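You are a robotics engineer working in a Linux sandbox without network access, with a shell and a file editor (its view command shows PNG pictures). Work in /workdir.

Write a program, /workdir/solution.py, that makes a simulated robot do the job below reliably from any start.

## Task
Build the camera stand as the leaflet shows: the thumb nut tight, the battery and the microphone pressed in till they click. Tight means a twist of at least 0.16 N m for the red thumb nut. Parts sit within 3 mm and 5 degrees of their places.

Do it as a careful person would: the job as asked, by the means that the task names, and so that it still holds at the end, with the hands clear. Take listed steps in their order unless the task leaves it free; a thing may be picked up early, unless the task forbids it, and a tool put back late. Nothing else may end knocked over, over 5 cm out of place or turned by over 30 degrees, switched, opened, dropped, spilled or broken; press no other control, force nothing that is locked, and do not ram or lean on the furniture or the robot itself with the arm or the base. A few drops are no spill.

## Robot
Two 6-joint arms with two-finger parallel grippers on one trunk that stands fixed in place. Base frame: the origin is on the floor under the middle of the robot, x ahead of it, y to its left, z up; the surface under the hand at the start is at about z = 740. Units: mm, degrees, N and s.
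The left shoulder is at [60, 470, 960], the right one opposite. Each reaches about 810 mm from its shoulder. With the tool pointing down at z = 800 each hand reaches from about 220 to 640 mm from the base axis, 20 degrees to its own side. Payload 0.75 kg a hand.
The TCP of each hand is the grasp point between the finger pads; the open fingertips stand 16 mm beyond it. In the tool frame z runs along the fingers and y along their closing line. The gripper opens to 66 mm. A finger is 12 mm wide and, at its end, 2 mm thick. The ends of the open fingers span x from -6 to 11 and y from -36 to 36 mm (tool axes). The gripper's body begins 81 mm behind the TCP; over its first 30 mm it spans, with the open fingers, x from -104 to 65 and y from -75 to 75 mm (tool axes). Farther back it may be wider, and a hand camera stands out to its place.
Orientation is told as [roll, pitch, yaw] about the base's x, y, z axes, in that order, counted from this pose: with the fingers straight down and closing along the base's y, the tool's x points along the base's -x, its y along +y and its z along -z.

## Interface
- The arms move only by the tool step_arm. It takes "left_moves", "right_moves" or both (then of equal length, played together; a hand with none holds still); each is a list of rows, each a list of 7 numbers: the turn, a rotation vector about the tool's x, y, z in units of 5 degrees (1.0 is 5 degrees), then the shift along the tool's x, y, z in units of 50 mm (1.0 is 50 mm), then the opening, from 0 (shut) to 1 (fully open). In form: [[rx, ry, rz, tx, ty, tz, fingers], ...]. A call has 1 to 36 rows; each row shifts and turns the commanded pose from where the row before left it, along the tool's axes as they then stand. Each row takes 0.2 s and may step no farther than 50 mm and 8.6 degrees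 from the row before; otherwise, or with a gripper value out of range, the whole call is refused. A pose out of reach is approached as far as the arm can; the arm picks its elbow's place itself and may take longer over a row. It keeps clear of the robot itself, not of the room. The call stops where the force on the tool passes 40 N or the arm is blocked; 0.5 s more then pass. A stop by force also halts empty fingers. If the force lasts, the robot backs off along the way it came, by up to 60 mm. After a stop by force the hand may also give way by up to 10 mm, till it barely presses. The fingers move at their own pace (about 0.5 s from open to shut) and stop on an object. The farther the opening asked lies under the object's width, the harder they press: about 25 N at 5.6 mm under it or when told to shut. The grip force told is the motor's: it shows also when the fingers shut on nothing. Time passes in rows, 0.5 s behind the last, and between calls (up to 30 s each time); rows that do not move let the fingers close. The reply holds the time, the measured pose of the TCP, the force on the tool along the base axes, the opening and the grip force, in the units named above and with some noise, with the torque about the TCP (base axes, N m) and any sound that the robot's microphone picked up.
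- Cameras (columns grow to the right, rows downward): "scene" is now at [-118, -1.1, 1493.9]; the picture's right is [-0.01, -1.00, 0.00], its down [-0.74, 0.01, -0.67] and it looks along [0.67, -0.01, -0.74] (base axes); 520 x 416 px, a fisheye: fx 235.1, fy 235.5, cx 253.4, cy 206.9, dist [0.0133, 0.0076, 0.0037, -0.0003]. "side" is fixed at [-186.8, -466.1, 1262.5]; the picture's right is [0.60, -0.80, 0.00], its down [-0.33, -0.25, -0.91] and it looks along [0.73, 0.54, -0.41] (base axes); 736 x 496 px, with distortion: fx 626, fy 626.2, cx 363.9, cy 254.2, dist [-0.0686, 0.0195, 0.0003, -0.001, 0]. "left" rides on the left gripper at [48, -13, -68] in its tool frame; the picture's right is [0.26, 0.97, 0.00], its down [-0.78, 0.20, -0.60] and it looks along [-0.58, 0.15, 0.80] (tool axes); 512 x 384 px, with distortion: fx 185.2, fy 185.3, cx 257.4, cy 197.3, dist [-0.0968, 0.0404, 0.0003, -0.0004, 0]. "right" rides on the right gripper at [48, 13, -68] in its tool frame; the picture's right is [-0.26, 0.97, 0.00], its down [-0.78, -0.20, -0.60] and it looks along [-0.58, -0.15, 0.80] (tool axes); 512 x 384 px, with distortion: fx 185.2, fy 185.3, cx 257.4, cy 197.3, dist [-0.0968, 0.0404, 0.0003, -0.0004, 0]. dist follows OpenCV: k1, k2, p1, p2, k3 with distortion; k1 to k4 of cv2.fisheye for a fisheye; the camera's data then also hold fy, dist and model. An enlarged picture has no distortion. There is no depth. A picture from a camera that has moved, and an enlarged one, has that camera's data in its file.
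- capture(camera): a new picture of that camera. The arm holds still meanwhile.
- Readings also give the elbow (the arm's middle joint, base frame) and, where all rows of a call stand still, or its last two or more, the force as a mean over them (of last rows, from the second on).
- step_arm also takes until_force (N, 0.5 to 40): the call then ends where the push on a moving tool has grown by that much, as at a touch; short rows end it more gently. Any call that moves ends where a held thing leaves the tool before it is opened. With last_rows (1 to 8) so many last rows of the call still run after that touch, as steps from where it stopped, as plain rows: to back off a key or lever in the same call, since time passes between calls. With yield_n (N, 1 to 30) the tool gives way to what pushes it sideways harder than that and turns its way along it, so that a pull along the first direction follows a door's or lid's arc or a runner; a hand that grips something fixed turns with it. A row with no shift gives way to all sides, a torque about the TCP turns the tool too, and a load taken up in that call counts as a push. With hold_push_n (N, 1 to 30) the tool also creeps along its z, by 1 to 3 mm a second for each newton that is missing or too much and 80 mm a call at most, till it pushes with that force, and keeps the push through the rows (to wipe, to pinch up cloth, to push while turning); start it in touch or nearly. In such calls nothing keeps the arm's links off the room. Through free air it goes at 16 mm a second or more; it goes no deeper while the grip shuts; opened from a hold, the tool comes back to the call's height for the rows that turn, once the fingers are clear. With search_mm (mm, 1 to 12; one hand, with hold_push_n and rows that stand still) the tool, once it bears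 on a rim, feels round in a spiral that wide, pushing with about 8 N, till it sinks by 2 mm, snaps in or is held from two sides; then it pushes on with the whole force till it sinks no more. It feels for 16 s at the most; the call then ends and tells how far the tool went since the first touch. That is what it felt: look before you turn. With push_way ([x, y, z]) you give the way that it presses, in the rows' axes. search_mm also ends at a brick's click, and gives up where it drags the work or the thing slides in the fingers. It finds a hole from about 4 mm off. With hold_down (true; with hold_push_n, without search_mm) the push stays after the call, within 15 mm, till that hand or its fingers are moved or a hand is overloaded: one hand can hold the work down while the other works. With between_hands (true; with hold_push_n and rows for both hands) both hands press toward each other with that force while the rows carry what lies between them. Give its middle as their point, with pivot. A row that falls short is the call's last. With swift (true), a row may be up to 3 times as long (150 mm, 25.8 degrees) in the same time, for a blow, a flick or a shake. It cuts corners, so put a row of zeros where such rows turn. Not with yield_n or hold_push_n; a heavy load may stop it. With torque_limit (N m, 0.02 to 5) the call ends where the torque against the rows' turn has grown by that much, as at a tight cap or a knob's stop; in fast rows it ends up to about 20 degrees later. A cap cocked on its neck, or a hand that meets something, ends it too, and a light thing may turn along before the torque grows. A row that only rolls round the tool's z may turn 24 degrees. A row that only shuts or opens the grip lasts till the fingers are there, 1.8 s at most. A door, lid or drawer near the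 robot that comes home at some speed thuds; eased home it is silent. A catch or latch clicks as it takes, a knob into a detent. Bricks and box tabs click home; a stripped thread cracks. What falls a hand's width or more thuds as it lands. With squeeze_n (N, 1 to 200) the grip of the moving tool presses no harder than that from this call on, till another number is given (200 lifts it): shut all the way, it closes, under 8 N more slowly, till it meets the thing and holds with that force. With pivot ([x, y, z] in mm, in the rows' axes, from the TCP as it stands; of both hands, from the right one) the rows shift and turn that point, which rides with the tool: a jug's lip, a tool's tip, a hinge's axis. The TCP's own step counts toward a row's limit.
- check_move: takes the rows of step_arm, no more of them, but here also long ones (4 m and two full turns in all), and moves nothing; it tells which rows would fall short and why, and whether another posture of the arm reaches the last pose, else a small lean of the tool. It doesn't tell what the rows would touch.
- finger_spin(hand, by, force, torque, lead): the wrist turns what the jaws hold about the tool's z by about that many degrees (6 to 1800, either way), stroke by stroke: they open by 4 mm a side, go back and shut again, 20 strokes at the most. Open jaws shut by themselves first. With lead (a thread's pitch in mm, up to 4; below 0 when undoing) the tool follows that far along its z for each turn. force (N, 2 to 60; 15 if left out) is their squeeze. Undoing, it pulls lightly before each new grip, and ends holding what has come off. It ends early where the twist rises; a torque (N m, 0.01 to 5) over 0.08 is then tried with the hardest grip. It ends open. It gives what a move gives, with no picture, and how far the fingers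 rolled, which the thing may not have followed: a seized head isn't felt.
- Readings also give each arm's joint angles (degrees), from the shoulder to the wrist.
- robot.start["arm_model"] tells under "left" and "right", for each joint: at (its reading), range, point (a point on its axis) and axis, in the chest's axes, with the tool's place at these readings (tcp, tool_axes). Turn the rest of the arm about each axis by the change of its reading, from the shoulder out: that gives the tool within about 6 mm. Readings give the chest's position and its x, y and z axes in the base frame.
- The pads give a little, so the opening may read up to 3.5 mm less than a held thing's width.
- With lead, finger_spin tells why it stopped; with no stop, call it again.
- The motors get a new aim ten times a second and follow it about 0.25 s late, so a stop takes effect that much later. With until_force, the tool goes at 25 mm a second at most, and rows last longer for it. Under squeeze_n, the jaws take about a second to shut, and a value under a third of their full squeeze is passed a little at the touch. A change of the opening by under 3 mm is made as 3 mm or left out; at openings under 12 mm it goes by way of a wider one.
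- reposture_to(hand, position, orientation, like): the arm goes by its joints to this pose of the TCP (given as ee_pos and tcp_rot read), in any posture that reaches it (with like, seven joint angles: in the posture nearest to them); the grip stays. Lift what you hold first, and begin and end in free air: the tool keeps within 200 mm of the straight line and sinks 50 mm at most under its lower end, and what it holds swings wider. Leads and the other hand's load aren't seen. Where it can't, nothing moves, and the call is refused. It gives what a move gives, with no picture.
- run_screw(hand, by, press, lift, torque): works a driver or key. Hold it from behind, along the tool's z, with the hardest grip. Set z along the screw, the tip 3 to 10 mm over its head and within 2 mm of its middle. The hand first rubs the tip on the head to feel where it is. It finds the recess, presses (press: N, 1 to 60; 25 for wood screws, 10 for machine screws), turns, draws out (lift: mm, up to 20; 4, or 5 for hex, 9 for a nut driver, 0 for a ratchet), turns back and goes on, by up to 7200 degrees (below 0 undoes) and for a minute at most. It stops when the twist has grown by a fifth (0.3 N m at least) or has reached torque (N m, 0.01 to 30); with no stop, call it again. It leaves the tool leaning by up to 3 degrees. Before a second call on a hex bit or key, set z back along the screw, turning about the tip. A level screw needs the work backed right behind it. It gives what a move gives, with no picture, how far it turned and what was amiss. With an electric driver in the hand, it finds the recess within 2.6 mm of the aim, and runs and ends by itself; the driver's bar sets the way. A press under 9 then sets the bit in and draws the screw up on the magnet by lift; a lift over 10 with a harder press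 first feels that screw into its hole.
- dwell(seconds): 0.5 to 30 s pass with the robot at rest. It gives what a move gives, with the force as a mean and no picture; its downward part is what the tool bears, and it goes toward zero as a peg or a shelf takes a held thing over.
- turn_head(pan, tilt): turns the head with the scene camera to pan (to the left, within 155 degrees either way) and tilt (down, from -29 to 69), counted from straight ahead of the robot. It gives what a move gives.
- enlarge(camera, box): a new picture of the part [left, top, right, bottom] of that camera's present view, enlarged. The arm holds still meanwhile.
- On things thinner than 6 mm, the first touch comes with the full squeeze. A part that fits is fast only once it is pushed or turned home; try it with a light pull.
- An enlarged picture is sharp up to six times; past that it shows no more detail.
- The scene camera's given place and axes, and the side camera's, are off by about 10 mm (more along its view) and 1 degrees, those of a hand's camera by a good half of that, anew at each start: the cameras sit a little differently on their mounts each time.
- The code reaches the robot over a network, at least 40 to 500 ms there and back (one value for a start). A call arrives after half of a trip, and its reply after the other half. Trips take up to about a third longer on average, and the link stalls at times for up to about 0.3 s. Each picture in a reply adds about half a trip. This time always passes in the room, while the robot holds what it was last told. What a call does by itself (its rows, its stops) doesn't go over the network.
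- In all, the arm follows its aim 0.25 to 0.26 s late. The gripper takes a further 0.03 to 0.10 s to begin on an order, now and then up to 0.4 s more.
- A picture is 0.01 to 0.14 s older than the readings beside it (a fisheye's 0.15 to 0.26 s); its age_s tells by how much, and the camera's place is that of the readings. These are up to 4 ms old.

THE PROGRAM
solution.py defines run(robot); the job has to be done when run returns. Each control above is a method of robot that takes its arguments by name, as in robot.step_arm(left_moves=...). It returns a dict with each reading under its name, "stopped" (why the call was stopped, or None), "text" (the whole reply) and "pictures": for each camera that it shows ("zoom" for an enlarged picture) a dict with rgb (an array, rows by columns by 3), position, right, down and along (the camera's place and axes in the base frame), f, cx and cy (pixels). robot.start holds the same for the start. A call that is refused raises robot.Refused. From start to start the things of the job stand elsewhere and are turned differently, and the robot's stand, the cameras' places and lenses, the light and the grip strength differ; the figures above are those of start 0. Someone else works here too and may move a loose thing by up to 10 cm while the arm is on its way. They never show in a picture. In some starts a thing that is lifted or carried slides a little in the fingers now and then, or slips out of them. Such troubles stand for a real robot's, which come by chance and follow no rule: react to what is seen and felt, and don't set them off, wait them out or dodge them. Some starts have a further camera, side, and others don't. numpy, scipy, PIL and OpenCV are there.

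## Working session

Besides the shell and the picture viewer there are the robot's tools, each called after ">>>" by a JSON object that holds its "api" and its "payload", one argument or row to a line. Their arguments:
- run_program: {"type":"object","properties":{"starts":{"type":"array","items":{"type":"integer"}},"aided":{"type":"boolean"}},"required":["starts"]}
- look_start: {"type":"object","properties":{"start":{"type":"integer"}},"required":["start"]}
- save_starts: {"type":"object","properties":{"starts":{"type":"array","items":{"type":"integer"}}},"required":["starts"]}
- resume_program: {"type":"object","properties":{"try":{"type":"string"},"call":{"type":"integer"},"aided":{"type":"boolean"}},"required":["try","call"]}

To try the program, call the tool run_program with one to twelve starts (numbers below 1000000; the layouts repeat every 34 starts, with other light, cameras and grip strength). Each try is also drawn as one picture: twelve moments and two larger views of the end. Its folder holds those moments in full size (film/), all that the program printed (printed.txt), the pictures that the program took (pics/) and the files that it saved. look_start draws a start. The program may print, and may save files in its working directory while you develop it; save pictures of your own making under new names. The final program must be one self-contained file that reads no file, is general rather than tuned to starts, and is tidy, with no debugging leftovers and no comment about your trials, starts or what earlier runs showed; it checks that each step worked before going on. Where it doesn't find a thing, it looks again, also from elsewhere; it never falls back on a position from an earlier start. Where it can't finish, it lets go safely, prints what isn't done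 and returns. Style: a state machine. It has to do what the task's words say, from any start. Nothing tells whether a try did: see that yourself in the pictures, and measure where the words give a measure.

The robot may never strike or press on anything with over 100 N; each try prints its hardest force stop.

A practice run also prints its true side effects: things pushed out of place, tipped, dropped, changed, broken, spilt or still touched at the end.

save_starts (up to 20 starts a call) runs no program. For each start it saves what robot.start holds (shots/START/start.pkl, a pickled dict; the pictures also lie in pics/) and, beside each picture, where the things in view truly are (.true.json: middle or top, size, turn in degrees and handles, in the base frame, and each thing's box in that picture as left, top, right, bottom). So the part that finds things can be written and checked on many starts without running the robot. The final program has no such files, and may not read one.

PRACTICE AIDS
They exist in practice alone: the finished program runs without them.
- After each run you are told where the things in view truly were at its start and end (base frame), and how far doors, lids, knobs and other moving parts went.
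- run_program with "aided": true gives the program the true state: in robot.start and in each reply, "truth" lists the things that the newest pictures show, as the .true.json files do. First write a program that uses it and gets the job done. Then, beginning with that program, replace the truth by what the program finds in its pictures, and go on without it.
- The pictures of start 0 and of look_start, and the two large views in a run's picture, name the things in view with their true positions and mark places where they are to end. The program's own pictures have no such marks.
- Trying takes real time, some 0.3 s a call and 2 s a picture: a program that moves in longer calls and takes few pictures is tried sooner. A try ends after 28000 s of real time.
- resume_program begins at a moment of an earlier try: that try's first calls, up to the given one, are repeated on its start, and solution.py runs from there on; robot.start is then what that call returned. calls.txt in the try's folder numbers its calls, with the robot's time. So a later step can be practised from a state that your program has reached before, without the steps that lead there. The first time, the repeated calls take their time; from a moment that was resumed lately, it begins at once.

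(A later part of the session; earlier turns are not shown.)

```bash
cd /workdir; mkdir -p tools; cat > tools/truth.py <<'E'
import json,glob,sys
def truth(s):
    T={}
    for f in glob.glob(f'/workdir/shots/{s}/pics/*.true.json'):
        for t in json.load(open(f))['things']: T[t['name']]=t
    return T
if __name__=='__main__':
    names=['project board','steel foot','square column','black arm','steel counterweight','ring light','blue camera','orange battery','red thumb nut','microphone']
    for n in names:
        print(n)
        for s in range(34):
            t=truth(s).get(n)
            print('  ',s, None if t is None else (t['centre'],t['size'],t['yaw'],t['tilt'],t['foot_top_z']))
    print(set(k for s in range(34) for k in truth(s)))
E
python3 tools/truth.py
```

```text
project board
   0 ([523.0, 10.0, 759.0], [790.0, 300.0, 39.0], -90.0, 0, [740.0, 779.0])
   1 ([523.0, 110.0, 759.0], [790.0, 300.0, 39.0], -90.0, 0, [740.0, 779.0])
   2 ([473.0, 10.0, 759.0], [790.0, 300.0, 39.0], -90.0, 0, [740.0, 779.0])
   3 ([473.0, 110.0, 759.0], [790.0, 300.0, 39.0], -90.0, 0, [740.0, 779.0])
   4 ([473.0, 10.0, 759.0], [790.0, 300.0, 39.0], -90.0, 0, [740.0, 779.0])
   5 ([473.0, 160.0, 759.0], [790.0, 300.0, 39.0], -90.0, 0, [740.0, 779.0])
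   6 ([523.0, -40.0, 759.0], [790.0, 300.0, 39.0], -90.0, 0, [740.0, 779.0])
   7 ([523.0, 10.0, 759.0], [790.0, 300.0, 39.0], -90.0, 0, [740.0, 779.0])
   8 ([473.0, 110.0, 759.0], [790.0, 300.0, 39.0], -90.0, 0, [740.0, 779.0])
   9 ([523.0, 110.0, 759.0], [790.0, 300.0, 39.0], -90.0, 0, [740.0, 779.0])
   10 ([473.0, 60.0, 759.0], [790.0, 300.0, 39.0], -90.0, 0, [740.0, 779.0])
   11 ([473.0, 110.0, 759.0], [790.0, 300.0, 39.0], -90.0, 0, [740.0, 779.0])
   12 ([473.0, 110.0, 759.0], [790.0, 300.0, 39.0], -90.0, 0, [740.0, 779.0])
   13 ([473.0, 60.0, 759.0], [790.0, 300.0, 39.0], -90.0, 0, [740.0, 779.0])
   14 ([523.0, 10.0, 759.0], [790.0, 300.0, 39.0], -90.0, 0, [740.0, 779.0])
   15 ([523.0, 60.0, 759.0], [790.0, 300.0, 39.0], -90.0, 0, [740.0, 779.0])
   16 ([523.0, 60.0, 759.0], [790.0, 300.0, 39.0], -90.0, 0, [740.0, 779.0])
   17 ([523.0, 60.0, 759.0], [790.0, 300.0, 39.0], -90.0, 0, [740.0, 779.0])
   18 ([523.0, 10.0, 759.0], [790.0, 300.0, 39.0], -90.0, 0, [740.0, 779.0])
   19 ([473.0, -40.0, 759.0], [790.0, 300.0, 39.0], -90.0, 0, [740.0, 779.0])
   20 ([523.0, 160.0, 759.0], [790.0, 300.0, 39.0], -90.0, 0, [740.0, 779.0])
   21 ([473.0, -40.0, 759.0], [790.0, 300.0, 39.0], -90.0, 0, [740.0, 779.0])
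   22 ([473.0, 60.0, 759.0], [790.0, 300.0, 39.0], -90.0, 0, [740.0, 779.0])
   23 ([523.0, 60.0, 759.0], [790.0, 300.0, 39.0], -90.0, 0, [740.0, 779.0])
   24 ([473.0, -40.0, 759.0], [790.0, 300.0, 39.0], -90.0, 0, [740.0, 779.0])
   25 ([473.0, 110.0, 759.0], [790.0, 300.0, 39.0], -90.0, 0, [740.0, 779.0])
   26 ([473.0, 160.0, 759.0], [790.0, 300.0, 39.0], -90.0, 0, [740.0, 779.0])
   27 ([473.0, 110.0, 759.0], [790.0, 300.0, 39.0], -90.0, 0, [740.0, 779.0])
   28 ([473.0, 160.0, 759.0], [790.0, 300.0, 39.0], -90.0, 0, [740.0, 779.0])
   29 ([473.0, 60.0, 759.0], [790.0, 300.0, 39.0], -90.0, 0, [740.0, 779.0])
   30 ([473.0, 110.0, 759.0], [790.0, 300.0, 39.0], -90.0, 0, [740.0, 779.0])
   31 ([423.0, 10.0, 759.0], [790.0, 300.0, 39.0], -90.0, 0, [740.0, 779.0])
   32 ([473.0, 60.0, 759.0], [790.0, 300.0, 39.0], -90.0, 0, [740.0, 779.0])
   33 ([573.0, 110.0, 759.0], [790.0, 300.0, 39.0], -90.0, 0, [740.0, 779.0])
steel foot
   0 ([518.0, 13.0, 771.0], [255.0, 136.0, 44.0], -90.0, 0, [749.0, 793.0])
   1 ([518.0, 113.0, 771.0], [255.0, 136.0, 44.0], -90.0, 0, [749.0, 793.0])
   2 ([468.0, 13.0, 771.0], [255.0, 136.0, 44.0], -90.0, 0, [749.0, 793.0])
   3 ([468.0, 113.0, 771.0], [255.0, 136.0, 44.0], -90.0, 0, [749.0, 793.0])
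   4 ([468.0, 13.0, 771.0], [255.0, 136.0, 44.0], -90.0, 0, [749.0, 793.0])
   5 ([468.0, 163.0, 771.0], [255.0, 136.0, 44.0], -90.0, 0, [749.0, 793.0])
   6 ([518.0, -37.0, 771.0], [255.0, 136.0, 44.0], -90.0, 0, [749.0, 793.0])
   7 ([518.0, 13.0, 771.0], [255.0, 136.0, 44.0], -90.0, 0, [749.0, 793.0])
   8 ([468.0, 113.0, 771.0], [255.0, 136.0, 44.0], -90.0, 0, [749.0, 793.0])
   9 ([518.0, 113.0, 771.0], [255.0, 136.0, 44.0], -90.0, 0, [749.0, 793.0])
   10 ([468.0, 63.0, 771.0], [255.0, 136.0, 44.0], -90.0, 0, [749.0, 793.0])
   11 ([468.0, 113.0, 771.0], [255.0, 136.0, 44.0], -90.0, 0, [749.0, 793.0])
   12 ([468.0, 113.0, 771.0], [255.0, 136.0, 44.0], -90.0, 0, [749.0, 793.0])
   13 ([468.0, 63.0, 771.0], [255.0, 136.0, 44.0], -90.0, 0, [749.0, 793.0])
   14 ([518.0, 13.0, 771.0], [255.0, 136.0, 44.0], -90.0, 0, [749.0, 793.0])
   15 ([518.0, 63.0, 771.0], [255.0, 136.0, 44.0], -90.0, 0, [749.0, 793.0])
   16 ([518.0, 63.0, 771.0], [255.0, 136.0, 44.0], -90.0, 0, [749.0, 793.0])
   17 ([518.0, 63.0, 771.0], [255.0, 136.0, 44.0], -90.0, 0, [749.0, 793.0])
   18 ([518.0, 13.0, 771.0], [255.0, 136.0, 44.0], -90.0, 0, [749.0, 793.0])
   19 ([468.0, -37.0, 771.0], [255.0, 136.0, 44.0], -90.0, 0, [749.0, 793.0])
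   20 ([518.0, 163.0, 771.0], [255.0, 136.0, 44.0], -90.0, 0, [749.0, 793.0])
   21 ([468.0, -37.0, 771.0], [255.0, 136.0, 44.0], -90.0, 0, [749.0, 793.0])
   22 ([468.0, 63.0, 771.0], [255.0, 136.0, 44.0], -90.0, 0, [749.0, 793.0])
   23 ([518.0, 63.0, 771.0], [255.0, 136.0, 44.0], -90.0, 0, [749.0, 793.0])
   24 ([468.0, -37.0, 771.0], [255.0, 136.0, 44.0], -90.0, 0, [749.0, 793.0])
   25 ([468.0, 113.0, 771.0], [255.0, 136.0, 44.0], -90.0, 0, [749.0, 793.0])
   26 ([468.0, 163.0, 771.0], [255.0, 136.0, 44.0], -90.0, 0, [749.0, 793.0])
   27 ([468.0, 113.0, 771.0], [255.0, 136.0, 44.0], -90.0, 0, [749.0, 793.0])
   28 ([468.0, 163.0, 771.0], [255.0, 136.0, 44.0], -90.0, 0, [749.0, 793.0])
   29 ([468.0, 63.0, 771.0], [255.0, 136.0, 44.0], -90.0, 0, [749.0, 793.0])
   30 ([468.0, 113.0, 771.0], [255.0, 136.0, 44.0], -90.0, 0, [749.0, 793.0])
   31 ([418.0, 13.0, 771.0], [255.0, 136.0, 44.0], -90.0, 0, [749.0, 793.0])
   32 ([468.0, 63.0, 771.0], [255.0, 136.0, 44.0], -90.0, 0, [749.0, 793.0])
   33 ([568.0, 113.0, 771.0], [255.0, 136.0, 44.0], -90.0, 0, [749.0, 793.0])
square column
   0 ([598.0, 372.0, 836.0], [20.0, 20.0, 174.0], -90.0, 0, [749.0, 923.0])
   1 ([598.0, 472.0, 836.0], [20.0, 20.0, 174.0], -90.0, 0, [749.0, 923.0])
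   2 ([548.0, 372.0, 836.0], [20.0, 20.0, 174.0], -90.0, 0, [749.0, 923.0])
   3 ([548.0, 472.0, 836.0], [20.0, 20.0, 174.0], -90.0, 0, [749.0, 923.0])
   4 ([548.0, 372.0, 836.0], [20.0, 20.0, 174.0], -90.0, 0, [749.0, 923.0])
   5 ([548.0, 522.0, 836.0], [20.0, 20.0, 174.0], -90.0, 0, [749.0, 923.0])
   6 ([598.0, 322.0, 836.0], [20.0, 20.0, 174.0], -90.0, 0, [749.0, 923.0])
   7 ([598.0, 372.0, 836.0], [20.0, 20.0, 174.0], -90.0, 0, [749.0, 923.0])
   8 ([548.0, 472.0, 836.0], [20.0, 20.0, 174.0], -90.0, 0, [749.0, 923.0])
   9 ([598.0, 472.0, 836.0], [20.0, 20.0, 174.0], -90.0, 0, [749.0, 923.0])
   10 ([548.0, 422.0, 836.0], [20.0, 20.0, 174.0], -90.0, 0, [749.0, 923.0])
   11 ([548.0, 472.0, 836.0], [20.0, 20.0, 174.0], -90.0, 0, [749.0, 923.0])
   12 ([548.0, 472.0, 836.0], [20.0, 20.0, 174.0], -90.0, 0, [749.0, 923.0])
   13 ([548.0, 422.0, 836.0], [20.0, 20.0, 174.0], -90.0, 0, [749.0, 923.0])
   14 ([598.0, 372.0, 836.0], [20.0, 20.0, 174.0], -90.0, 0, [749.0, 923.0])
   15 ([598.0, 422.0, 836.0], [20.0, 20.0, 174.0], -90.0, 0, [749.0, 923.0])
   16 ([598.0, 422.0, 836.0], [20.0, 20.0, 174.0], -90.0, 0, [749.0, 923.0])
   17 ([598.0, 422.0, 836.0], [20.0, 20.0, 174.0], -90.0, 0, [749.0, 923.0])
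   18 ([598.0, 372.0, 836.0], [20.0, 20.0, 174.0], -90.0, 0, [749.0, 923.0])
   19 ([548.0, 322.0, 836.0], [20.0, 20.0, 174.0], -90.0, 0, [749.0, 923.0])
   20 ([598.0, 522.0, 836.0], [20.0, 20.0, 174.0], -90.0, 0, [749.0, 923.0])
   21 ([548.0, 322.0, 836.0], [20.0, 20.0, 174.0], -90.0, 0, [749.0, 923.0])
   22 ([548.0, 422.0, 836.0], [20.0, 20.0, 174.0], -90.0, 0, [749.0, 923.0])
   23 ([598.0, 422.0, 836.0], [20.0, 20.0, 174.0], -90.0, 0, [749.0, 923.0])
   24 ([548.0, 322.0, 836.0], [20.0, 20.0, 174.0], -90.0, 0, [749.0, 923.0])
   25 ([548.0, 472.0, 836.0], [20.0, 20.0, 174.0], -90.0, 0, [749.0, 923.0])
   26 ([548.0, 522.0, 836.0], [20.0, 20.0, 174.0], -90.0, 0, [749.0, 923.0])
   27 ([548.0, 472.0, 836.0], [20.0, 20.0, 174.0], -90.0, 0, [749.0, 923.0])
   28 ([548.0, 522.0, 836.0], [20.0, 20.0, 174.0], -90.0, 0, [749.0, 923.0])
   29 ([548.0, 422.0, 836.0], [20.0, 20.0, 174.0], -90.0, 0, [749.0, 923.0])
   30 ([548.0, 472.0, 836.0], [20.0, 20.0, 174.0], -90.0, 0, [749.0, 923.0])
   31 ([498.0, 372.0, 836.0], [20.0, 20.0, 174.0], -90.0, 0, [749.0, 923.0])
   32 ([548.0, 422.0, 836.0], [20.0, 20.0, 174.0], -90.0, 0, [749.0, 923.0])
   33 ([648.0, 472.0, 836.0], [20.0, 20.0, 174.0], -90.0, 0, [749.0, 923.0])
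black arm
   0 ([521.0, 245.0, 767.0], [257.0, 138.0, 37.0], 0.0, 0, [749.0, 786.0])
   1 ([521.0, 345.0, 767.0], [257.0, 138.0, 37.0], 0.0, 0, [749.0, 786.0])
   2 ([471.0, 245.0, 767.0], [257.0, 138.0, 37.0], 0.0, 0, [749.0, 786.0])
   3 ([471.0, 345.0, 767.0], [257.0, 138.0, 37.0], 0.0, 0, [749.0, 786.0])
   4 ([471.0, 245.0, 767.0], [257.0, 138.0, 37.0], 0.0, 0, [749.0, 786.0])
   5 ([471.0, 395.0, 767.0], [257.0, 138.0, 37.0], 0.0, 0, [749.0, 786.0])
   6 ([521.0, 195.0, 767.0], [257.0, 138.0, 37.0], 0.0, 0, [749.0, 786.0])
   7 ([423.0, 315.0, 767.0], [257.0, 138.0, 37.0], -94.0, 0, [749.0, 786.0])
   8 ([471.0, 345.0, 767.0], [257.0, 138.0, 37.0], 0.0, 0, [749.0, 786.0])
   9 ([521.0, 345.0, 767.0], [257.0, 138.0, 37.0], 0.0, 0, [749.0, 786.0])
   10 ([471.0, 295.0, 767.0], [257.0, 138.0, 37.0], 0.0, 0, [749.0, 786.0])
   11 ([401.0, 361.0, 767.0], [257.0, 138.0, 37.0], -173.0, 0, [749.0, 786.0])
   12 ([414.0, 359.0, 767.0], [257.0, 138.0, 37.0], 7.0, 0, [749.0, 786.0])
   13 ([387.0, 316.0, 767.0], [257.0, 138.0, 37.0], 178.0, 0, [749.0, 786.0])
   14 ([521.0, 245.0, 767.0], [257.0, 138.0, 37.0], 0.0, 0, [749.0, 786.0])
   15 ([521.0, 295.0, 767.0], [257.0, 138.0, 37.0], 0.0, 0, [749.0, 786.0])
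   16 ([521.0, 295.0, 767.0], [257.0, 138.0, 37.0], 0.0, 0, [749.0, 786.0])
   17 ([521.0, 295.0, 767.0], [257.0, 138.0, 37.0], 0.0, 0, [749.0, 786.0])
   18 ([476.0, 259.0, 767.0], [257.0, 138.0, 37.0], 180.0, 0, [749.0, 786.0])
   19 ([471.0, 195.0, 767.0], [257.0, 138.0, 37.0], 0.0, 0, [749.0, 786.0])
   20 ([414.0, 524.0, 767.0], [257.0, 138.0, 37.0], 128.0, 0, [749.0, 786.0])
   21 ([356.0, 259.0, 767.0], [257.0, 138.0, 37.0], -107.0, 0, [749.0, 786.0])
   22 ([386.0, 450.0, 767.0], [257.0, 138.0, 37.0], -119.0, 0, [749.0, 786.0])
   23 ([440.0, 520.0, 764.0], [257.0, 138.0, 37.0], -89.0, 3, [740.0, 789.0])
   24 ([418.0, 286.0, 767.0], [257.0, 138.0, 37.0], -90.0, 0, [749.0, 786.0])
   25 ([368.0, 460.0, 767.0], [257.0, 138.0, 37.0], -95.0, 0, [749.0, 786.0])
   26 ([424.0, 522.0, 767.0], [257.0, 138.0, 37.0], -89.0, 0, [749.0, 786.0])
   27 ([347.0, 477.0, 767.0], [257.0, 138.0, 37.0], 90.0, 0, [749.0, 786.0])
   28 ([471.0, 395.0, 767.0], [257.0, 138.0, 37.0], 0.0, 0, [749.0, 786.0])
   29 ([471.0, 295.0, 767.0], [257.0, 138.0, 37.0], 0.0, 0, [749.0, 786.0])
   30 ([348.0, 438.0, 767.0], [257.0, 138.0, 37.0], -100.0, 0, [749.0, 786.0])
   31 ([421.0, 245.0, 767.0], [257.0, 138.0, 37.0], 0.0, 0, [749.0, 786.0])
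   32 ([471.0, 295.0, 767.0], [257.0, 138.0, 37.0], 0.0, 0, [749.0, 786.0])
   33 ([571.0, 345.0, 767.0], [257.0, 138.0, 37.0], 0.0, 0, [749.0, 786.0])
steel counterweight
   0 ([411.0, -259.0, 761.0], [38.0, 38.0, 24.0], -30.0, 0, [749.0, 773.0])
   1 ([356.0, -323.0, 752.0], [38.0, 38.0, 24.0], 2.0, 0, [740.0, 764.0])
   2 ([462.0, -397.0, 757.0], [38.0, 38.0, 24.0], 53.0, 19, [738.0, 777.0])
   3 ([527.0, -310.0, 752.0], [38.0, 38.0, 24.0], 17.0, 0, [740.0, 764.0])
   4 ([572.0, -428.0, 752.0], [38.0, 38.0, 24.0], -169.0, 0, [740.0, 764.0])
   5 ([554.0, -248.0, 757.0], [38.0, 38.0, 24.0], -76.0, 18, [739.0, 776.0])
   6 ([408.0, -445.0, 758.0], [38.0, 38.0, 24.0], 135.0, 21, [737.0, 779.0])
   7 ([378.0, -277.0, 761.0], [38.0, 38.0, 24.0], 13.0, 0, [749.0, 773.0])
   8 ([313.0, -136.0, 758.0], [38.0, 38.0, 24.0], -45.0, 21, [737.0, 779.0])
   9 ([526.0, -302.0, 757.0], [38.0, 38.0, 24.0], 105.0, 15, [739.0, 774.0])
   10 ([291.0, -281.0, 752.0], [38.0, 38.0, 24.0], 129.0, 0, [740.0, 764.0])
   11 ([499.0, -262.0, 761.0], [38.0, 38.0, 24.0], 148.0, 0, [749.0, 773.0])
   12 ([400.0, -279.0, 761.0], [38.0, 38.0, 24.0], -27.0, 0, [749.0, 773.0])
   13 ([512.0, -412.0, 752.0], [38.0, 38.0, 24.0], -118.0, 0, [740.0, 764.0])
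   14 ([450.0, -321.0, 761.0], [38.0, 38.0, 24.0], -131.0, 0, [749.0, 773.0])
   15 ([590.0, -375.0, 752.0], [38.0, 38.0, 24.0], -45.0, 0, [740.0, 764.0])
   16 ([474.0, -202.0, 761.0], [38.0, 38.0, 24.0], -54.0, 0, [749.0, 773.0])
   17 ([378.0, -64.0, 761.0], [38.0, 38.0, 24.0], 125.0, 0, [749.0, 773.0])
   18 ([724.0, -323.0, 752.0], [38.0, 38.0, 24.0], 86.0, 0, [740.0, 764.0])
   19 ([289.0, -317.0, 752.0], [38.0, 38.0, 24.0], 180.0, 0, [740.0, 764.0])
   20 ([499.0, -20.0, 761.0], [38.0, 38.0, 24.0], 98.0, 0, [749.0, 773.0])
   21 ([400.0, -314.0, 761.0], [38.0, 38.0, 24.0], 155.0, 0, [749.0, 773.0])
   22 ([569.0, -349.0, 757.0], [38.0, 38.0, 24.0], 39.0, 17, [738.0, 777.0])
   23 ([563.0, -415.0, 752.0], [38.0, 38.0, 24.0], 23.0, 0, [740.0, 764.0])
   24 ([338.0, -226.0, 761.0], [38.0, 38.0, 24.0], 83.0, 0, [749.0, 773.0])
   25 ([454.0, -338.0, 752.0], [38.0, 38.0, 24.0], 106.0, 0, [740.0, 764.0])
   26 ([289.0, -32.0, 752.0], [38.0, 38.0, 24.0], -173.0, 0, [740.0, 764.0])
   27 ([293.0, -72.0, 752.0], [38.0, 38.0, 24.0], -12.0, 0, [740.0, 764.0])
   28 ([532.0, -232.0, 761.0], [38.0, 38.0, 24.0], 107.0, 0, [749.0, 773.0])
   29 ([397.0, -343.0, 759.0], [38.0, 38.0, 24.0], 8.0, 24, [739.0, 778.0])
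   30 ([311.0, -113.0, 758.0], [38.0, 38.0, 24.0], -107.0, 19, [738.0, 777.0])
   31 ([314.0, -442.0, 752.0], [38.0, 38.0, 24.0], -31.0, 0, [740.0, 764.0])
   32 ([626.0, -336.0, 759.0], [38.0, 38.0, 24.0], 174.0, 24, [737.0, 780.0])
   33 ([425.0, -22.0, 761.0], [38.0, 38.0, 24.0], -50.0, 0, [749.0, 773.0])
ring light
   0 ([562.0, -237.0, 758.0], [128.0, 128.0, 18.0], -85.0, 0, [749.0, 767.0])
   1 ([632.0, -235.0, 758.0], [128.0, 128.0, 18.0], -24.0, 0, [749.0, 767.0])
   2 ([643.0, -328.0, 756.0], [128.0, 128.0, 18.0], -8.0, 6, [739.0, 773.0])
   3 ([535.0, -115.0, 758.0], [128.0, 128.0, 18.0], -90.0, 0, [749.0, 767.0])
   4 ([456.0, -269.0, 758.0], [128.0, 128.0, 18.0], 83.0, 0, [749.0, 767.0])
   5 ([639.0, -138.0, 756.0], [128.0, 128.0, 18.0], 86.0, 7, [740.0, 773.0])
   6 ([585.0, -265.0, 758.0], [128.0, 128.0, 18.0], -90.0, 0, [749.0, 767.0])
   7 ([591.0, -197.0, 758.0], [128.0, 128.0, 18.0], -84.0, 0, [749.0, 767.0])
   8 ([535.0, -115.0, 758.0], [128.0, 128.0, 18.0], -90.0, 0, [749.0, 767.0])
   9 ([585.0, -115.0, 758.0], [128.0, 128.0, 18.0], -90.0, 0, [749.0, 767.0])
   10 ([535.0, -165.0, 758.0], [128.0, 128.0, 18.0], -90.0, 0, [749.0, 767.0])
   11 ([535.0, -115.0, 758.0], [128.0, 128.0, 18.0], -90.0, 0, [749.0, 767.0])
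   12 ([535.0, -115.0, 758.0], [128.0, 128.0, 18.0], -90.0, 0, [749.0, 767.0])
   13 ([498.0, -177.0, 758.0], [128.0, 128.0, 18.0], 74.0, 0, [749.0, 767.0])
   14 ([612.0, -212.0, 758.0], [128.0, 128.0, 18.0], -113.0, 0, [749.0, 767.0])
   15 ([531.0, -236.0, 758.0], [128.0, 128.0, 18.0], 51.0, 0, [749.0, 767.0])
   16 ([624.0, -192.0, 758.0], [128.0, 128.0, 18.0], -114.0, 0, [749.0, 767.0])
   17 ([592.0, -173.0, 758.0], [128.0, 128.0, 18.0], 96.0, 0, [749.0, 767.0])
   18 ([575.0, -224.0, 758.0], [128.0, 128.0, 18.0], -166.0, 0, [749.0, 767.0])
   19 ([535.0, -265.0, 758.0], [128.0, 128.0, 18.0], -90.0, 0, [749.0, 767.0])
   20 ([632.0, -70.0, 758.0], [128.0, 128.0, 18.0], -81.0, 0, [749.0, 767.0])
   21 ([567.0, -280.0, 758.0], [128.0, 128.0, 18.0], -95.0, 0, [749.0, 767.0])
   22 ([524.0, -156.0, 758.0], [128.0, 128.0, 18.0], 2.0, 0, [749.0, 767.0])
   23 ([703.0, -286.0, 755.0], [128.0, 128.0, 18.0], 9.0, 6, [739.0, 771.0])
   24 ([542.0, -296.0, 758.0], [128.0, 128.0, 18.0], 101.0, 0, [749.0, 767.0])
   25 ([535.0, -115.0, 758.0], [128.0, 128.0, 18.0], -90.0, 0, [749.0, 767.0])
   26 ([535.0, -65.0, 758.0], [128.0, 128.0, 18.0], -90.0, 0, [749.0, 767.0])
   27 ([535.0, -115.0, 758.0], [128.0, 128.0, 18.0], -90.0, 0, [749.0, 767.0])
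   28 ([543.0, -83.0, 758.0], [128.0, 128.0, 18.0], 25.0, 0, [749.0, 767.0])
   29 ([562.0, -148.0, 758.0], [128.0, 128.0, 18.0], -5.0, 0, [749.0, 767.0])
   30 ([535.0, -115.0, 758.0], [128.0, 128.0, 18.0], -90.0, 0, [749.0, 767.0])
   31 ([485.0, -215.0, 758.0], [128.0, 128.0, 18.0], -90.0, 0, [749.0, 767.0])
   32 ([535.0, -165.0, 758.0], [128.0, 128.0, 18.0], -90.0, 0, [749.0, 767.0])
   33 ([683.0, -112.0, 758.0], [128.0, 128.0, 18.0], -7.0, 0, [749.0, 767.0])
blue camera
   0 ([339.0, 10.0, 761.0], [60.0, 42.0, 43.0], 144.0, 0, [740.0, 783.0])
   1 ([652.0, 162.0, 770.0], [60.0, 42.0, 43.0], -68.0, 0, [749.0, 792.0])
   2 ([294.0, -56.0, 761.0], [60.0, 42.0, 43.0], -104.0, 54, [732.0, 791.0])
   3 ([269.0, -106.0, 761.0], [60.0, 42.0, 43.0], 82.0, 90, [740.0, 782.0])
   4 ([288.0, -76.0, 761.0], [60.0, 42.0, 43.0], 65.0, 0, [740.0, 783.0])
   5 ([601.0, 187.0, 770.0], [60.0, 42.0, 43.0], -170.0, 0, [749.0, 792.0])
   6 ([377.0, -295.0, 770.0], [60.0, 42.0, 43.0], 58.0, 0, [749.0, 792.0])
   7 ([343.0, 44.0, 761.0], [60.0, 42.0, 43.0], -180.0, 0, [740.0, 783.0])
   8 ([348.0, 105.0, 770.0], [60.0, 42.0, 43.0], -134.0, 0, [749.0, 792.0])
   9 ([548.0, -230.0, 770.0], [60.0, 42.0, 43.0], 12.0, 0, [749.0, 792.0])
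   10 ([359.0, -259.0, 770.0], [60.0, 42.0, 43.0], -85.0, 0, [749.0, 792.0])
   11 ([330.0, -339.0, 761.0], [60.0, 42.0, 43.0], 10.0, 90, [740.0, 782.0])
   12 ([300.0, -201.0, 761.0], [60.0, 42.0, 43.0], 167.0, 0, [740.0, 783.0])
   13 ([346.0, 47.0, 770.0], [60.0, 42.0, 43.0], 29.0, 0, [749.0, 792.0])
   14 ([351.0, -129.0, 761.0], [60.0, 42.0, 43.0], -31.0, 0, [740.0, 783.0])
   15 ([696.0, -329.0, 761.0], [60.0, 42.0, 43.0], 49.0, 0, [740.0, 783.0])
   16 ([356.0, 28.0, 761.0], [60.0, 42.0, 43.0], -179.0, 0, [740.0, 783.0])
   17 ([482.0, -362.0, 761.0], [60.0, 42.0, 43.0], 47.0, 0, [740.0, 783.0])
   18 ([346.0, -77.0, 761.0], [60.0, 42.0, 43.0], 170.0, 0, [740.0, 783.0])
   19 ([589.0, -89.0, 770.0], [60.0, 42.0, 43.0], 121.0, 0, [749.0, 792.0])
   20 ([398.0, 40.0, 770.0], [60.0, 42.0, 43.0], -4.0, 0, [749.0, 792.0])
   21 ([600.0, -90.0, 770.0], [60.0, 42.0, 43.0], 22.0, 0, [749.0, 792.0])
   22 ([294.0, -234.0, 761.0], [60.0, 42.0, 43.0], -76.0, 0, [740.0, 783.0])
   23 ([392.0, -247.0, 770.0], [60.0, 42.0, 43.0], 17.0, 0, [749.0, 792.0])
   24 ([272.0, -87.0, 761.0], [60.0, 42.0, 43.0], -60.0, 90, [740.0, 782.0])
   25 ([294.0, 100.0, 761.0], [60.0, 42.0, 43.0], -66.0, 0, [740.0, 783.0])
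   26 ([495.0, -196.0, 770.0], [60.0, 42.0, 43.0], -173.0, 0, [749.0, 792.0])
   27 ([300.0, 116.0, 761.0], [60.0, 42.0, 43.0], 117.0, 0, [740.0, 783.0])
   28 ([292.0, 219.0, 761.0], [60.0, 42.0, 43.0], 173.0, 0, [740.0, 783.0])
   29 ([535.0, -372.0, 761.0], [60.0, 42.0, 43.0], -66.0, 0, [740.0, 783.0])
   30 ([497.0, -230.0, 770.0], [60.0, 42.0, 43.0], -179.0, 0, [749.0, 792.0])
   31 ([598.0, -357.0, 761.0], [60.0, 42.0, 43.0], 117.0, 0, [740.0, 783.0])
   32 ([365.0, -307.0, 770.0], [60.0, 42.0, 43.0], -14.0, 0, [749.0, 792.0])
   33 ([600.0, -235.0, 770.0], [60.0, 42.0, 43.0], -73.0, 0, [749.0, 792.0])
orange battery
   0 ([427.0, 361.0, 762.0], [26.0, 56.0, 26.0], -17.0, 0, [749.0, 775.0])
   1 ([522.0, 555.0, 753.0], [26.0, 56.0, 26.0], -157.0, 0, [740.0, 766.0])
   2 ([355.0, 366.0, 762.0], [26.0, 56.0, 26.0], -134.0, 0, [749.0, 775.0])
   3 ([350.0, 459.0, 762.0], [26.0, 56.0, 26.0], -116.0, 0, [749.0, 775.0])
   4 ([631.0, 459.0, 753.0], [26.0, 56.0, 26.0], -149.0, 0, [740.0, 766.0])
   5 ([288.0, 340.0, 753.0], [26.0, 56.0, 26.0], -72.0, 0, [740.0, 766.0])
   6 ([530.0, 313.0, 762.0], [26.0, 56.0, 26.0], 77.0, 0, [749.0, 775.0])
   7 ([711.0, 322.0, 753.0], [26.0, 56.0, 26.0], 171.0, 0, [740.0, 766.0])
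   8 ([360.0, 481.0, 762.0], [26.0, 56.0, 26.0], 69.0, 0, [749.0, 775.0])
   9 ([349.0, 193.0, 757.0], [26.0, 56.0, 26.0], 21.0, 23, [740.0, 774.0])
   10 ([356.0, 158.0, 762.0], [26.0, 56.0, 26.0], 113.0, 0, [749.0, 775.0])
   11 ([466.0, 524.0, 758.0], [26.0, 56.0, 26.0], -168.0, 12, [740.0, 777.0])
   12 ([663.0, 393.0, 753.0], [26.0, 56.0, 26.0], -83.0, 0, [740.0, 766.0])
   13 ([463.0, 434.0, 762.0], [26.0, 56.0, 26.0], -136.0, 0, [749.0, 775.0])
   14 ([399.0, 365.0, 762.0], [26.0, 56.0, 26.0], -62.0, 0, [749.0, 775.0])
   15 ([337.0, 216.0, 753.0], [26.0, 56.0, 26.0], 177.0, 0, [740.0, 766.0])
   16 ([368.0, 137.0, 761.0], [26.0, 56.0, 26.0], -136.0, 20, [739.0, 783.0])
   17 ([529.0, 444.0, 762.0], [26.0, 56.0, 26.0], -52.0, 0, [749.0, 775.0])
   18 ([405.0, 144.0, 762.0], [26.0, 56.0, 26.0], 140.0, 0, [749.0, 775.0])
   19 ([665.0, 316.0, 753.0], [26.0, 56.0, 26.0], -9.0, 0, [740.0, 766.0])
   20 ([658.0, 561.0, 761.0], [26.0, 56.0, 26.0], 130.0, 19, [739.0, 782.0])
   21 ([605.0, 313.0, 762.0], [26.0, 56.0, 26.0], 3.0, 0, [749.0, 775.0])
   22 ([291.0, 213.0, 753.0], [26.0, 56.0, 26.0], -13.0, 90, [740.0, 766.0])
   23 ([723.0, 392.0, 753.0], [26.0, 56.0, 26.0], -45.0, 0, [740.0, 766.0])
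   24 ([315.0, 50.0, 760.0], [26.0, 56.0, 26.0], 138.0, 17, [740.0, 781.0])
   25 ([339.0, 214.0, 762.0], [26.0, 56.0, 26.0], -160.0, 0, [749.0, 775.0])
   26 ([607.0, 523.0, 762.0], [26.0, 56.0, 26.0], -90.0, 0, [749.0, 775.0])
   27 ([586.0, 571.0, 753.0], [26.0, 56.0, 26.0], -104.0, 0, [740.0, 766.0])
   28 ([432.0, 548.0, 762.0], [26.0, 56.0, 26.0], -117.0, 0, [749.0, 775.0])
   29 ([617.0, 426.0, 762.0], [26.0, 56.0, 26.0], 64.0, 0, [749.0, 775.0])
   30 ([606.0, 224.0, 762.0], [26.0, 56.0, 26.0], -45.0, 0, [749.0, 775.0])
   31 ([577.0, 360.0, 761.0], [26.0, 56.0, 26.0], 64.0, 18, [740.0, 783.0])
   32 ([294.0, 412.0, 753.0], [26.0, 56.0, 26.0], -178.0, 90, [740.0, 766.0])
   33 ([439.0, 496.0, 762.0], [26.0, 56.0, 26.0], 110.0, 0, [749.0, 775.0])
red thumb nut
   0 ([703.0, -186.0, 747.0], [30.0, 30.0, 15.0], 23.0, 0, [740.0, 755.0])
   1 ([345.0, -257.0, 747.0], [30.0, 30.0, 15.0], -40.0, 0, [740.0, 755.0])
   2 ([471.0, -188.0, 756.0], [30.0, 30.0, 15.0], -112.0, 0, [749.0, 764.0])
   3 ([352.0, -204.0, 756.0], [30.0, 30.0, 15.0], -89.0, 0, [749.0, 764.0])
   4 ([649.0, -290.0, 747.0], [30.0, 30.0, 15.0], 131.0, 0, [740.0, 755.0])
   5 ([296.0, -48.0, 747.0], [30.0, 30.0, 15.0], -169.0, 0, [740.0, 755.0])
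   6 ([357.0, -81.0, 747.0], [30.0, 30.0, 15.0], 101.0, 0, [740.0, 755.0])
   7 ([348.0, -339.0, 747.0], [30.0, 30.0, 15.0], 38.0, 0, [740.0, 755.0])
   8 ([504.0, -362.0, 747.0], [30.0, 30.0, 15.0], -24.0, 0, [740.0, 755.0])
   9 ([399.0, 17.0, 756.0], [30.0, 30.0, 15.0], -63.0, 0, [749.0, 764.0])
   10 ([366.0, 71.0, 756.0], [30.0, 30.0, 15.0], -162.0, 0, [749.0, 764.0])
   11 ([695.0, -192.0, 747.0], [30.0, 30.0, 15.0], 23.0, 0, [740.0, 755.0])
   12 ([512.0, -324.0, 747.0], [30.0, 30.0, 15.0], 178.0, 0, [740.0, 755.0])
   13 ([353.0, -140.0, 756.0], [30.0, 30.0, 15.0], 86.0, 0, [749.0, 764.0])
   14 ([476.0, -384.0, 756.0], [30.0, 30.0, 15.0], 95.0, 0, [749.0, 764.0])
   15 ([343.0, 9.0, 747.0], [30.0, 30.0, 15.0], 125.0, 0, [740.0, 755.0])
   16 ([375.0, -120.0, 756.0], [30.0, 30.0, 15.0], 158.0, 0, [749.0, 764.0])
   17 ([560.0, -396.0, 747.0], [30.0, 30.0, 15.0], -173.0, 0, [740.0, 755.0])
   18 ([350.0, -239.0, 747.0], [30.0, 30.0, 15.0], 10.0, 0, [740.0, 755.0])
   19 ([288.0, -125.0, 747.0], [30.0, 30.0, 15.0], -69.0, 0, [740.0, 755.0])
   20 ([571.0, -287.0, 747.0], [30.0, 30.0, 15.0], -97.0, 0, [740.0, 755.0])
   21 ([282.0, -213.0, 747.0], [30.0, 30.0, 15.0], -170.0, 0, [740.0, 755.0])
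   22 ([305.0, 41.0, 747.0], [30.0, 30.0, 15.0], -25.0, 0, [740.0, 755.0])
   23 ([495.0, -366.0, 747.0], [30.0, 30.0, 15.0], 5.0, 0, [740.0, 755.0])
   24 ([428.0, -335.0, 756.0], [30.0, 30.0, 15.0], 162.0, 0, [749.0, 764.0])
   25 ([369.0, -184.0, 756.0], [30.0, 30.0, 15.0], -147.0, 0, [749.0, 764.0])
   26 ([602.0, -219.0, 756.0], [30.0, 30.0, 15.0], 180.0, 0, [749.0, 764.0])
   27 ([502.0, -267.0, 756.0], [30.0, 30.0, 15.0], -44.0, 0, [749.0, 764.0])
   28 ([341.0, -205.0, 756.0], [30.0, 30.0, 15.0], -122.0, 0, [749.0, 764.0])
   29 ([308.0, -119.0, 747.0], [30.0, 30.0, 15.0], -6.0, 0, [740.0, 755.0])
   30 ([402.0, -167.0, 756.0], [30.0, 30.0, 15.0], 11.0, 0, [749.0, 764.0])
   31 ([369.0, -331.0, 756.0], [30.0, 30.0, 15.0], -45.0, 0, [749.0, 764.0])
   32 ([292.0, -167.0, 747.0], [30.0, 30.0, 15.0], 63.0, 0, [740.0, 755.0])
   33 ([397.0, -174.0, 747.0], [30.0, 30.0, 15.0], 178.0, 0, [740.0, 755.0])
microphone
   0 ([612.0, -89.0, 761.0], [24.0, 24.0, 60.0], 179.0, 90, [749.0, 773.0])
   1 ([419.0, -187.0, 761.0], [24.0, 24.0, 60.0], -177.0, 90, [749.0, 773.0])
   2 ([627.0, -73.0, 756.0], [24.0, 24.0, 60.0], 51.0, 101, [734.0, 779.0])
   3 ([657.0, -209.0, 752.0], [24.0, 24.0, 60.0], 74.0, 90, [735.0, 769.0])
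   4 ([617.0, -43.0, 761.0], [24.0, 24.0, 60.0], 64.0, 90, [749.0, 773.0])
   5 ([385.0, -49.0, 770.0], [24.0, 24.0, 60.0], 108.0, 48, [738.0, 802.0])
   6 ([418.0, -378.0, 761.0], [24.0, 24.0, 60.0], -24.0, 90, [749.0, 773.0])
   7 ([628.0, -364.0, 761.0], [24.0, 24.0, 60.0], -5.0, 90, [749.0, 773.0])
   8 ([368.0, -250.0, 761.0], [24.0, 24.0, 60.0], -108.0, 90, [749.0, 773.0])
   9 ([720.0, -267.0, 752.0], [24.0, 24.0, 60.0], 145.0, 90, [739.0, 765.0])
   10 ([346.0, -193.0, 761.0], [24.0, 24.0, 60.0], 118.0, 90, [749.0, 773.0])
   11 ([341.0, -22.0, 761.0], [24.0, 24.0, 60.0], 71.0, 90, [749.0, 773.0])
   12 ([725.0, -213.0, 752.0], [24.0, 24.0, 60.0], 14.0, 90, [735.0, 769.0])
   13 ([671.0, -341.0, 752.0], [24.0, 24.0, 60.0], 164.0, 90, [735.0, 769.0])
   14 ([678.0, -410.0, 752.0], [24.0, 24.0, 60.0], -107.0, 90, [735.0, 768.0])
   15 ([332.0, -235.0, 752.0], [24.0, 24.0, 60.0], 128.0, 90, [738.0, 766.0])
   16 ([385.0, -275.0, 761.0], [24.0, 24.0, 60.0], -74.0, 90, [749.0, 773.0])
   17 ([654.0, -288.0, 761.0], [24.0, 24.0, 60.0], 171.0, 90, [749.0, 773.0])
   18 ([539.0, -424.0, 752.0], [24.0, 24.0, 60.0], -95.0, 90, [740.0, 764.0])
   19 ([299.0, -249.0, 752.0], [24.0, 24.0, 60.0], -1.0, 90, [740.0, 764.0])
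   20 ([365.0, -121.0, 755.0], [24.0, 24.0, 60.0], 132.0, 99, [735.0, 776.0])
   21 ([580.0, -158.0, 761.0], [24.0, 24.0, 60.0], 77.0, 90, [749.0, 773.0])
   22 ([432.0, -305.0, 761.0], [24.0, 24.0, 60.0], -70.0, 90, [749.0, 773.0])
   23 ([639.0, 15.0, 761.0], [24.0, 24.0, 60.0], -64.0, 90, [749.0, 773.0])
   24 ([492.0, -469.0, 752.0], [24.0, 24.0, 60.0], 12.0, 90, [738.0, 766.0])
   25 ([597.0, -258.0, 761.0], [24.0, 24.0, 60.0], -173.0, 90, [749.0, 773.0])
   26 ([487.0, -277.0, 752.0], [24.0, 24.0, 60.0], -71.0, 90, [740.0, 764.0])
   27 ([350.0, -132.0, 761.0], [24.0, 24.0, 60.0], -134.0, 90, [749.0, 773.0])
   28 ([304.0, -156.0, 752.0], [24.0, 24.0, 60.0], 3.0, 90, [740.0, 764.0])
   29 ([292.0, -305.0, 752.0], [24.0, 24.0, 60.0], 119.0, 90, [740.0, 764.0])
   30 ([643.0, -214.0, 752.0], [24.0, 24.0, 60.0], -9.0, 90, [736.0, 768.0])
   31 ([309.0, -196.0, 761.0], [24.0, 24.0, 60.0], -62.0, 90, [749.0, 773.0])
   32 ([418.0, -193.0, 761.0], [24.0, 24.0, 60.0], 59.0, 90, [749.0, 773.0])
   33 ([517.0, -291.0, 761.0], [24.0, 24.0, 60.0], 138.0, 90, [749.0, 773.0])
{'orange battery', 'leaflet', 'project board', 'ring light', 'microphone', 'black arm', 'red thumb nut', 'square column', 'steel foot', 'steel counterweight', 'blue camera'}
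```

```bash
cd /workdir; cat > solution.py <<'E'
import numpy as np, cv2
def run(robot):
    r=robot.step_arm(left_moves=[[0,0,0,0,0.9,0,1]]*6, right_moves=[[0,0,0,0.2,-0.9,0,1]]*6)
    print(r['text'])
    r=robot.capture(camera='side')
    for box in ([340,110,610,320],[350,120,480,220],[460,130,600,230],[345,190,480,290],[450,210,590,315],[200,160,340,330],[280,270,480,410],[440,300,650,460],[160,250,290,340]):
        r=robot.enlarge(camera='side',box=box)
        print(r['text'], {k:(v if k!='rgb' else v.shape) for k,v in r['pictures']['zoom'].items()})
    r=robot.capture(camera='scene')
    for box in ([185,105,295,175],[130,160,250,260],[240,160,360,260],[200,180,280,240]):
        r=robot.enlarge(camera='scene',box=box)
        print(r['text'], {k:(v if k!='rgb' else v.shape) for k,v in r['pictures']['zoom'].items()})
E
```

```text
(no output)
```

>>> {"api": "run_program", "payload": {
  "starts": [0],
  "aided": true
}}

```text
start 0: the program ran to its end; ended at 10 s after 16 calls; force stops 0; side effects: none; picture: runs/003_start0/film.png
truly, at the start (base frame, mm): square column middle [598.0, 372.0, 836.0], turned -90.0 degrees; black arm middle [521.0, 245.0, 767.0], turned 0.0 degrees; steel counterweight middle [411.0, -259.0, 761.0], turned -30.0 degrees; ring light middle [562.0, -237.0, 758.0], turned -85.0 degrees; blue camera middle [339.0, 10.0, 761.0], turned 144.0 degrees; orange battery middle [427.0, 361.0, 762.0], turned -17.0 degrees; red thumb nut middle [703.0, -186.0, 747.0], turned 23.0 degrees; microphone middle [612.0, -89.0, 761.0], turned 179.0 degrees; steel foot middle [518.0, 13.0, 771.0], turned -90.0 degrees; project board middle [523.0, 10.0, 759.0], turned -90.0 degrees
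truly, at the end (base frame, mm): square column middle [598.0, 372.0, 836.0], turned -90.0 degrees; black arm middle [521.0, 245.0, 767.0], turned 0.0 degrees; steel counterweight middle [411.0, -259.0, 761.0], turned -30.0 degrees; ring light middle [562.0, -237.0, 758.0], turned -85.0 degrees; blue camera middle [339.0, 10.0, 761.0], turned 144.0 degrees; orange battery middle [427.0, 361.0, 762.0], turned -17.0 degrees; red thumb nut middle [703.0, -186.0, 747.0], turned 23.0 degrees; microphone middle [612.0, -89.0, 761.0], turned 179.0 degrees
rgb': (499, 736, 3)}
2.92 times; it has an f, cx and cy of its own {'position': array([-186.8, -466.1, 1262.5]), 'right': array([ 0.5972, -0.8021,  0.    ]), 'down': array([-0.3306, -0.2462, -0.9111]), 'along': array([ 0.7308,  0.5441, -0.4122]), 'f': 1829.0, 'cx': 643.6, 'cy': 276.7, 'age_s': 0.063, 'rgb': (499, 736, 3)}
3.54 times; it has an f, cx and cy of its own {'position': array([-186.8, -466.1, 1262.5]), 'right': array([ 0.5972, -0.8021,  0.    ]), 'down': array([-0.3306, -0.2462, -0.9111]), 'along': array([ 0.7308,  0.5441, -0.4122]), 'f': 2217.0, 'cx': 310.1, 'cy': -56.2, 'age_s': 0.06, 'rgb': (499, 736, 3)}
3.04 times; it has an f, cx and cy of its own {'position': array([-186.8, -466.1, 1262.5]), 'right': array([ 0.5972, -0.8021,  0.    ]), 'down': array([-0.3306, -0.2462, -0.9111]), 'along': array([ 0.7308,  0.5441, -0.4122]), 'f': 1902.2, 'cx': -192.3, 'cy': -139.5, 'age_s': 0.047, 'rgb': (499, 736, 3)}
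5.51 times; it has an f, cx and cy of its own {'position': array([-186.8, -466.1, 1262.5]), 'right': array([ 0.5972, -0.8021,  0.    ]), 'down': array([-0.3306, -0.2462, -0.9111]), 'along': array([ 0.7308,  0.5441, -0.4122]), 'f': 3449.0, 'cx': 1137.3, 'cy': 23.1, 'age_s': 0.1, 'rgb': (499, 736, 3)}
4.34 times; it has an f, cx and cy of its own {'position': array([-1.1800e+02, -1.0000e+00,  1.4939e+03]), 'right': array([-0.0117, -0.9999,  0.    ]), 'down': array([-0.7413,  0.0087, -0.6711]), 'along': array([ 0.6711, -0.0078, -0.7413]), 'f': 1021.0, 'cx': 325.5, 'cy': 571.6, 'age_s': 0.194, 'rgb': (520, 520, 3)}
3.87 times; it has an f, cx and cy of its own {'position': array([-1.1800e+02, -1.0000e+00,  1.4939e+03]), 'right': array([-0.0117, -0.9999,  0.    ]), 'down': array([-0.7413,  0.0087, -0.6711]), 'along': array([ 0.6711, -0.0078, -0.7413]), 'f': 909.0, 'cx': 533.0, 'cy': 245.9, 'age_s': 0.21, 'rgb': (520, 520, 3)}
4.01 times; it has an f, cx and cy of its own {'position': array([-1.1800e+02, -1.0000e+00,  1.4939e+03]), 'right': array([-0.0117, -0.9999,  0.    ]), 'down': array([-0.7413,  0.0087, -0.6711]), 'along': array([ 0.6711, -0.0078, -0.7413]), 'f': 941.7, 'cx': 54.4, 'cy': 245.9, 'age_s': 0.187, 'rgb': (520, 520, 3)}
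6.38 times; it has an f, cx and cy of its own {'position': array([-1.1800e+02, -1.0000e+00,  1.4939e+03]), 'right': array([-0.0117, -0.9999,  0.    ]), 'down': array([-0.7413,  0.0087, -0.6711]), 'along': array([ 0.6711, -0.0078, -0.7413]), 'f': 1499.1, 'cx': 348.6, 'cy': 239.7, 'age_s': 0.194, 'rgb': (520, 520, 3)}
```

```bash
cd /workdir; ls -R runs/003_start0; cat runs/003_start0/calls.txt; head -30 runs/003_start0/printed.txt
```

```text
runs/003_start0:
calls.txt
film
film.png
pics
printed.txt
solution.py

runs/003_start0/film:
00_0s.png
01_0s.png
02_5s.png
03_5s.png
04_5s.png
05_5s.png
06_7s.png
07_7s.png
08_7s.png
09_7s.png
10_10s.png
11_10s.png

runs/003_start0/pics:
000_left.json
000_left.png
000_right.json
000_right.png
000_scene.json
000_scene.png
000_side.json
000_side.png
002_side.json
002_side.png
003_zoom.json
003_zoom.png
004_zoom.json
004_zoom.png
005_zoom.json
005_zoom.png
006_zoom.json
006_zoom.png
007_zoom.json
007_zoom.png
008_zoom.json
008_zoom.png
010_zoom.json
010_zoom.png
011_zoom.json
011_zoom.png
012_zoom.json
012_zoom.png
013_scene.json
013_scene.png
014_zoom.json
014_zoom.png
015_zoom.json
015_zoom.png
016_zoom.json
016_zoom.png
017_zoom.json
017_zoom.png
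1 1.9 s step_arm
2 2.3 s capture
3 2.8 s enlarge
4 3.3 s enlarge
5 3.8 s enlarge
6 4.3 s enlarge
7 4.8 s enlarge
8 5.3 s enlarge
9 5.8 s enlarge
10 6.4 s enlarge
11 6.9 s enlarge
12 7.4 s capture
13 7.9 s enlarge
14 8.5 s enlarge
15 9.0 s enlarge
16 9.5 s enlarge
time_s: 1.9
left_ee_pos: [276.0, 363.2, 1065.9]
left_tcp_rot: [0.1, 0.5, -0.1]
left_force: [3.8, -1.8, 1.2]
left_torque: [-0.1, -0.2, 0.02]
left_width: 66.0
left_finger_force: 0.1
left_joint angles: [26.2, -22.0, 0.0, 111.0, 0.1, 91.6, 26.1]
left_elbow: [8.1, 495.1, 1260.0]
right_ee_pos: [250.7, -444.3, 1062.0]
right_tcp_rot: [0.2, 0.3, 0.2]
right_force: [4.4, 0.1, 2.2]
right_torque: [0.08, -0.2, -0.02]
right_width: 66.0
right_finger_force: 0.1
right_joint angles: [7.5, -31.5, 0.0, 118.6, 0.2, 93.2, 7.3]
right_elbow: [-44.9, -484.2, 1247.1]
left joints allow a turn about the tool's z of: [200.0, -150.0]
right joints allow a turn about the tool's z of: [160.0, -180.0]
chest position: [0.1, -0.0, 960.0]
chest axes: [[1.0, 0.0, 0.0], [0.0, 1.0, 0.0], [0.0, 0.0, 1.0]]
head pan, tilt: [-0.7, 47.8]
2.35 times; it has an f, cx and cy of its own {'position': array([-186.8, -466.1, 1262.5]), 'right': array([ 0.5972, -0.8021,  0.    ]), 'down': array([-0.3306, -0.2462, -0.9111]), 'along': array([ 0.7308,  0.5441, -0.4122]), 'f': 1468.0, 'cx': 102.9, 'cy': 343.1, 'age_s': 0.095, 'rgb': (499, 736, 3)}
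4.95 times; it has an f, cx and cy of its own {'position': array([-186.8, -466.1, 1262.5]), 'right': array([ 0.5972, -0.8021,  0.    ]), 'down': array([-0.3306, -0.2462, -0.9111]), 'along': array([ 0.7308,  0.5441, -0.4122]), 'f': 3100.3, 'cx': 112.9, 'cy': 668.4, 'age_s': 0.082, 'rgb': (499, 736, 3)}
4.92 times; it has an f, cx and cy of its own {'position': array([-186.8, -466.1, 1262.5]), 'right': array([ 0.5972, -0.8021,  0.    ]), 'down': array([-0.3306, -0.2462, -0.9111]), 'along': array([ 0.7308,  0.5441, -0.4122]), 'f': 3077.2, 'cx': -457.1, 'cy': 618.3, 'age_s': 0.059, 'rgb': (499, 736, 3)}
4.98 times; it has an f, cx and cy of its own {'position': array([-186.8, -466.1, 1262.5]), 'right': array([ 0.5972, -0.8021,  0.    ]), 'down': array([-0.3306, -0.2462, -0.9111]), 'along': array([ 0.7308,  0.5441, -0.4122]), 'f': 3116.0, 'cx': 125.0, 'cy': 320.5, 'age_s': 0.083, 'rgb': (499, 736, 3)}
4.71 times; it has an f, cx and cy of its own {'position': array([-186.8, -466.1, 1262.5]), 'right': array([ 0.5972, -0.8021,  0.    ]), 'down': array([-0.3306, -0.2462, -0.9111]), 'along': array([ 0.7308,  0.5441, -0.4122]), 'f': 2947.7, 'cx': -373.0, 'cy': 210.1, 'age_s': 0.05, 'rgb': (499, 736, 3)}
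2.92 times; it has an f, cx and cy of its own {'position': array([-186.8, -466.1, 1262.5]), 'right': array([ 0.5972, -0.8021,  0.    ]), 'down': array([-0.3306, -0.2462, -0.9111]), 'along': array([ 0.7308,  0.5441, -0.4122]), 'f': 1829.0, 'cx': 643.6, 'cy': 276.7, 'age_s': 0.063, 'rgb': (499, 736, 3)}
3.54 times; it has an f, cx and cy of its own {'position': array([-186.8, -466.1, 1262.5]), 'right': array([ 0.5972, -0.8021,  0.    ]), 'down': array([-0.3306, -0.2462, -0.9111]), 'along': array([ 0.7308,  0.5441, -0.4122]), 'f': 2217.0, 'cx': 310.1, 'cy': -56.2, 'age_s': 0.06, 'rgb': (499, 736, 3)}
3.04 times; it has an f, cx and cy of its own {'position': array([-186.8, -466.1, 1262.5]), 'right': array([ 0.5972, -0.8021,  0.    ]), 'down': array([-0.3306, -0.2462, -0.9111]), 'along': array([ 0.7308,  0.5441, -0.4122]), 'f': 1902.2, 'cx': -192.3, 'cy': -139.5, 'age_s': 0.047, 'rgb': (499, 736, 3)}
```

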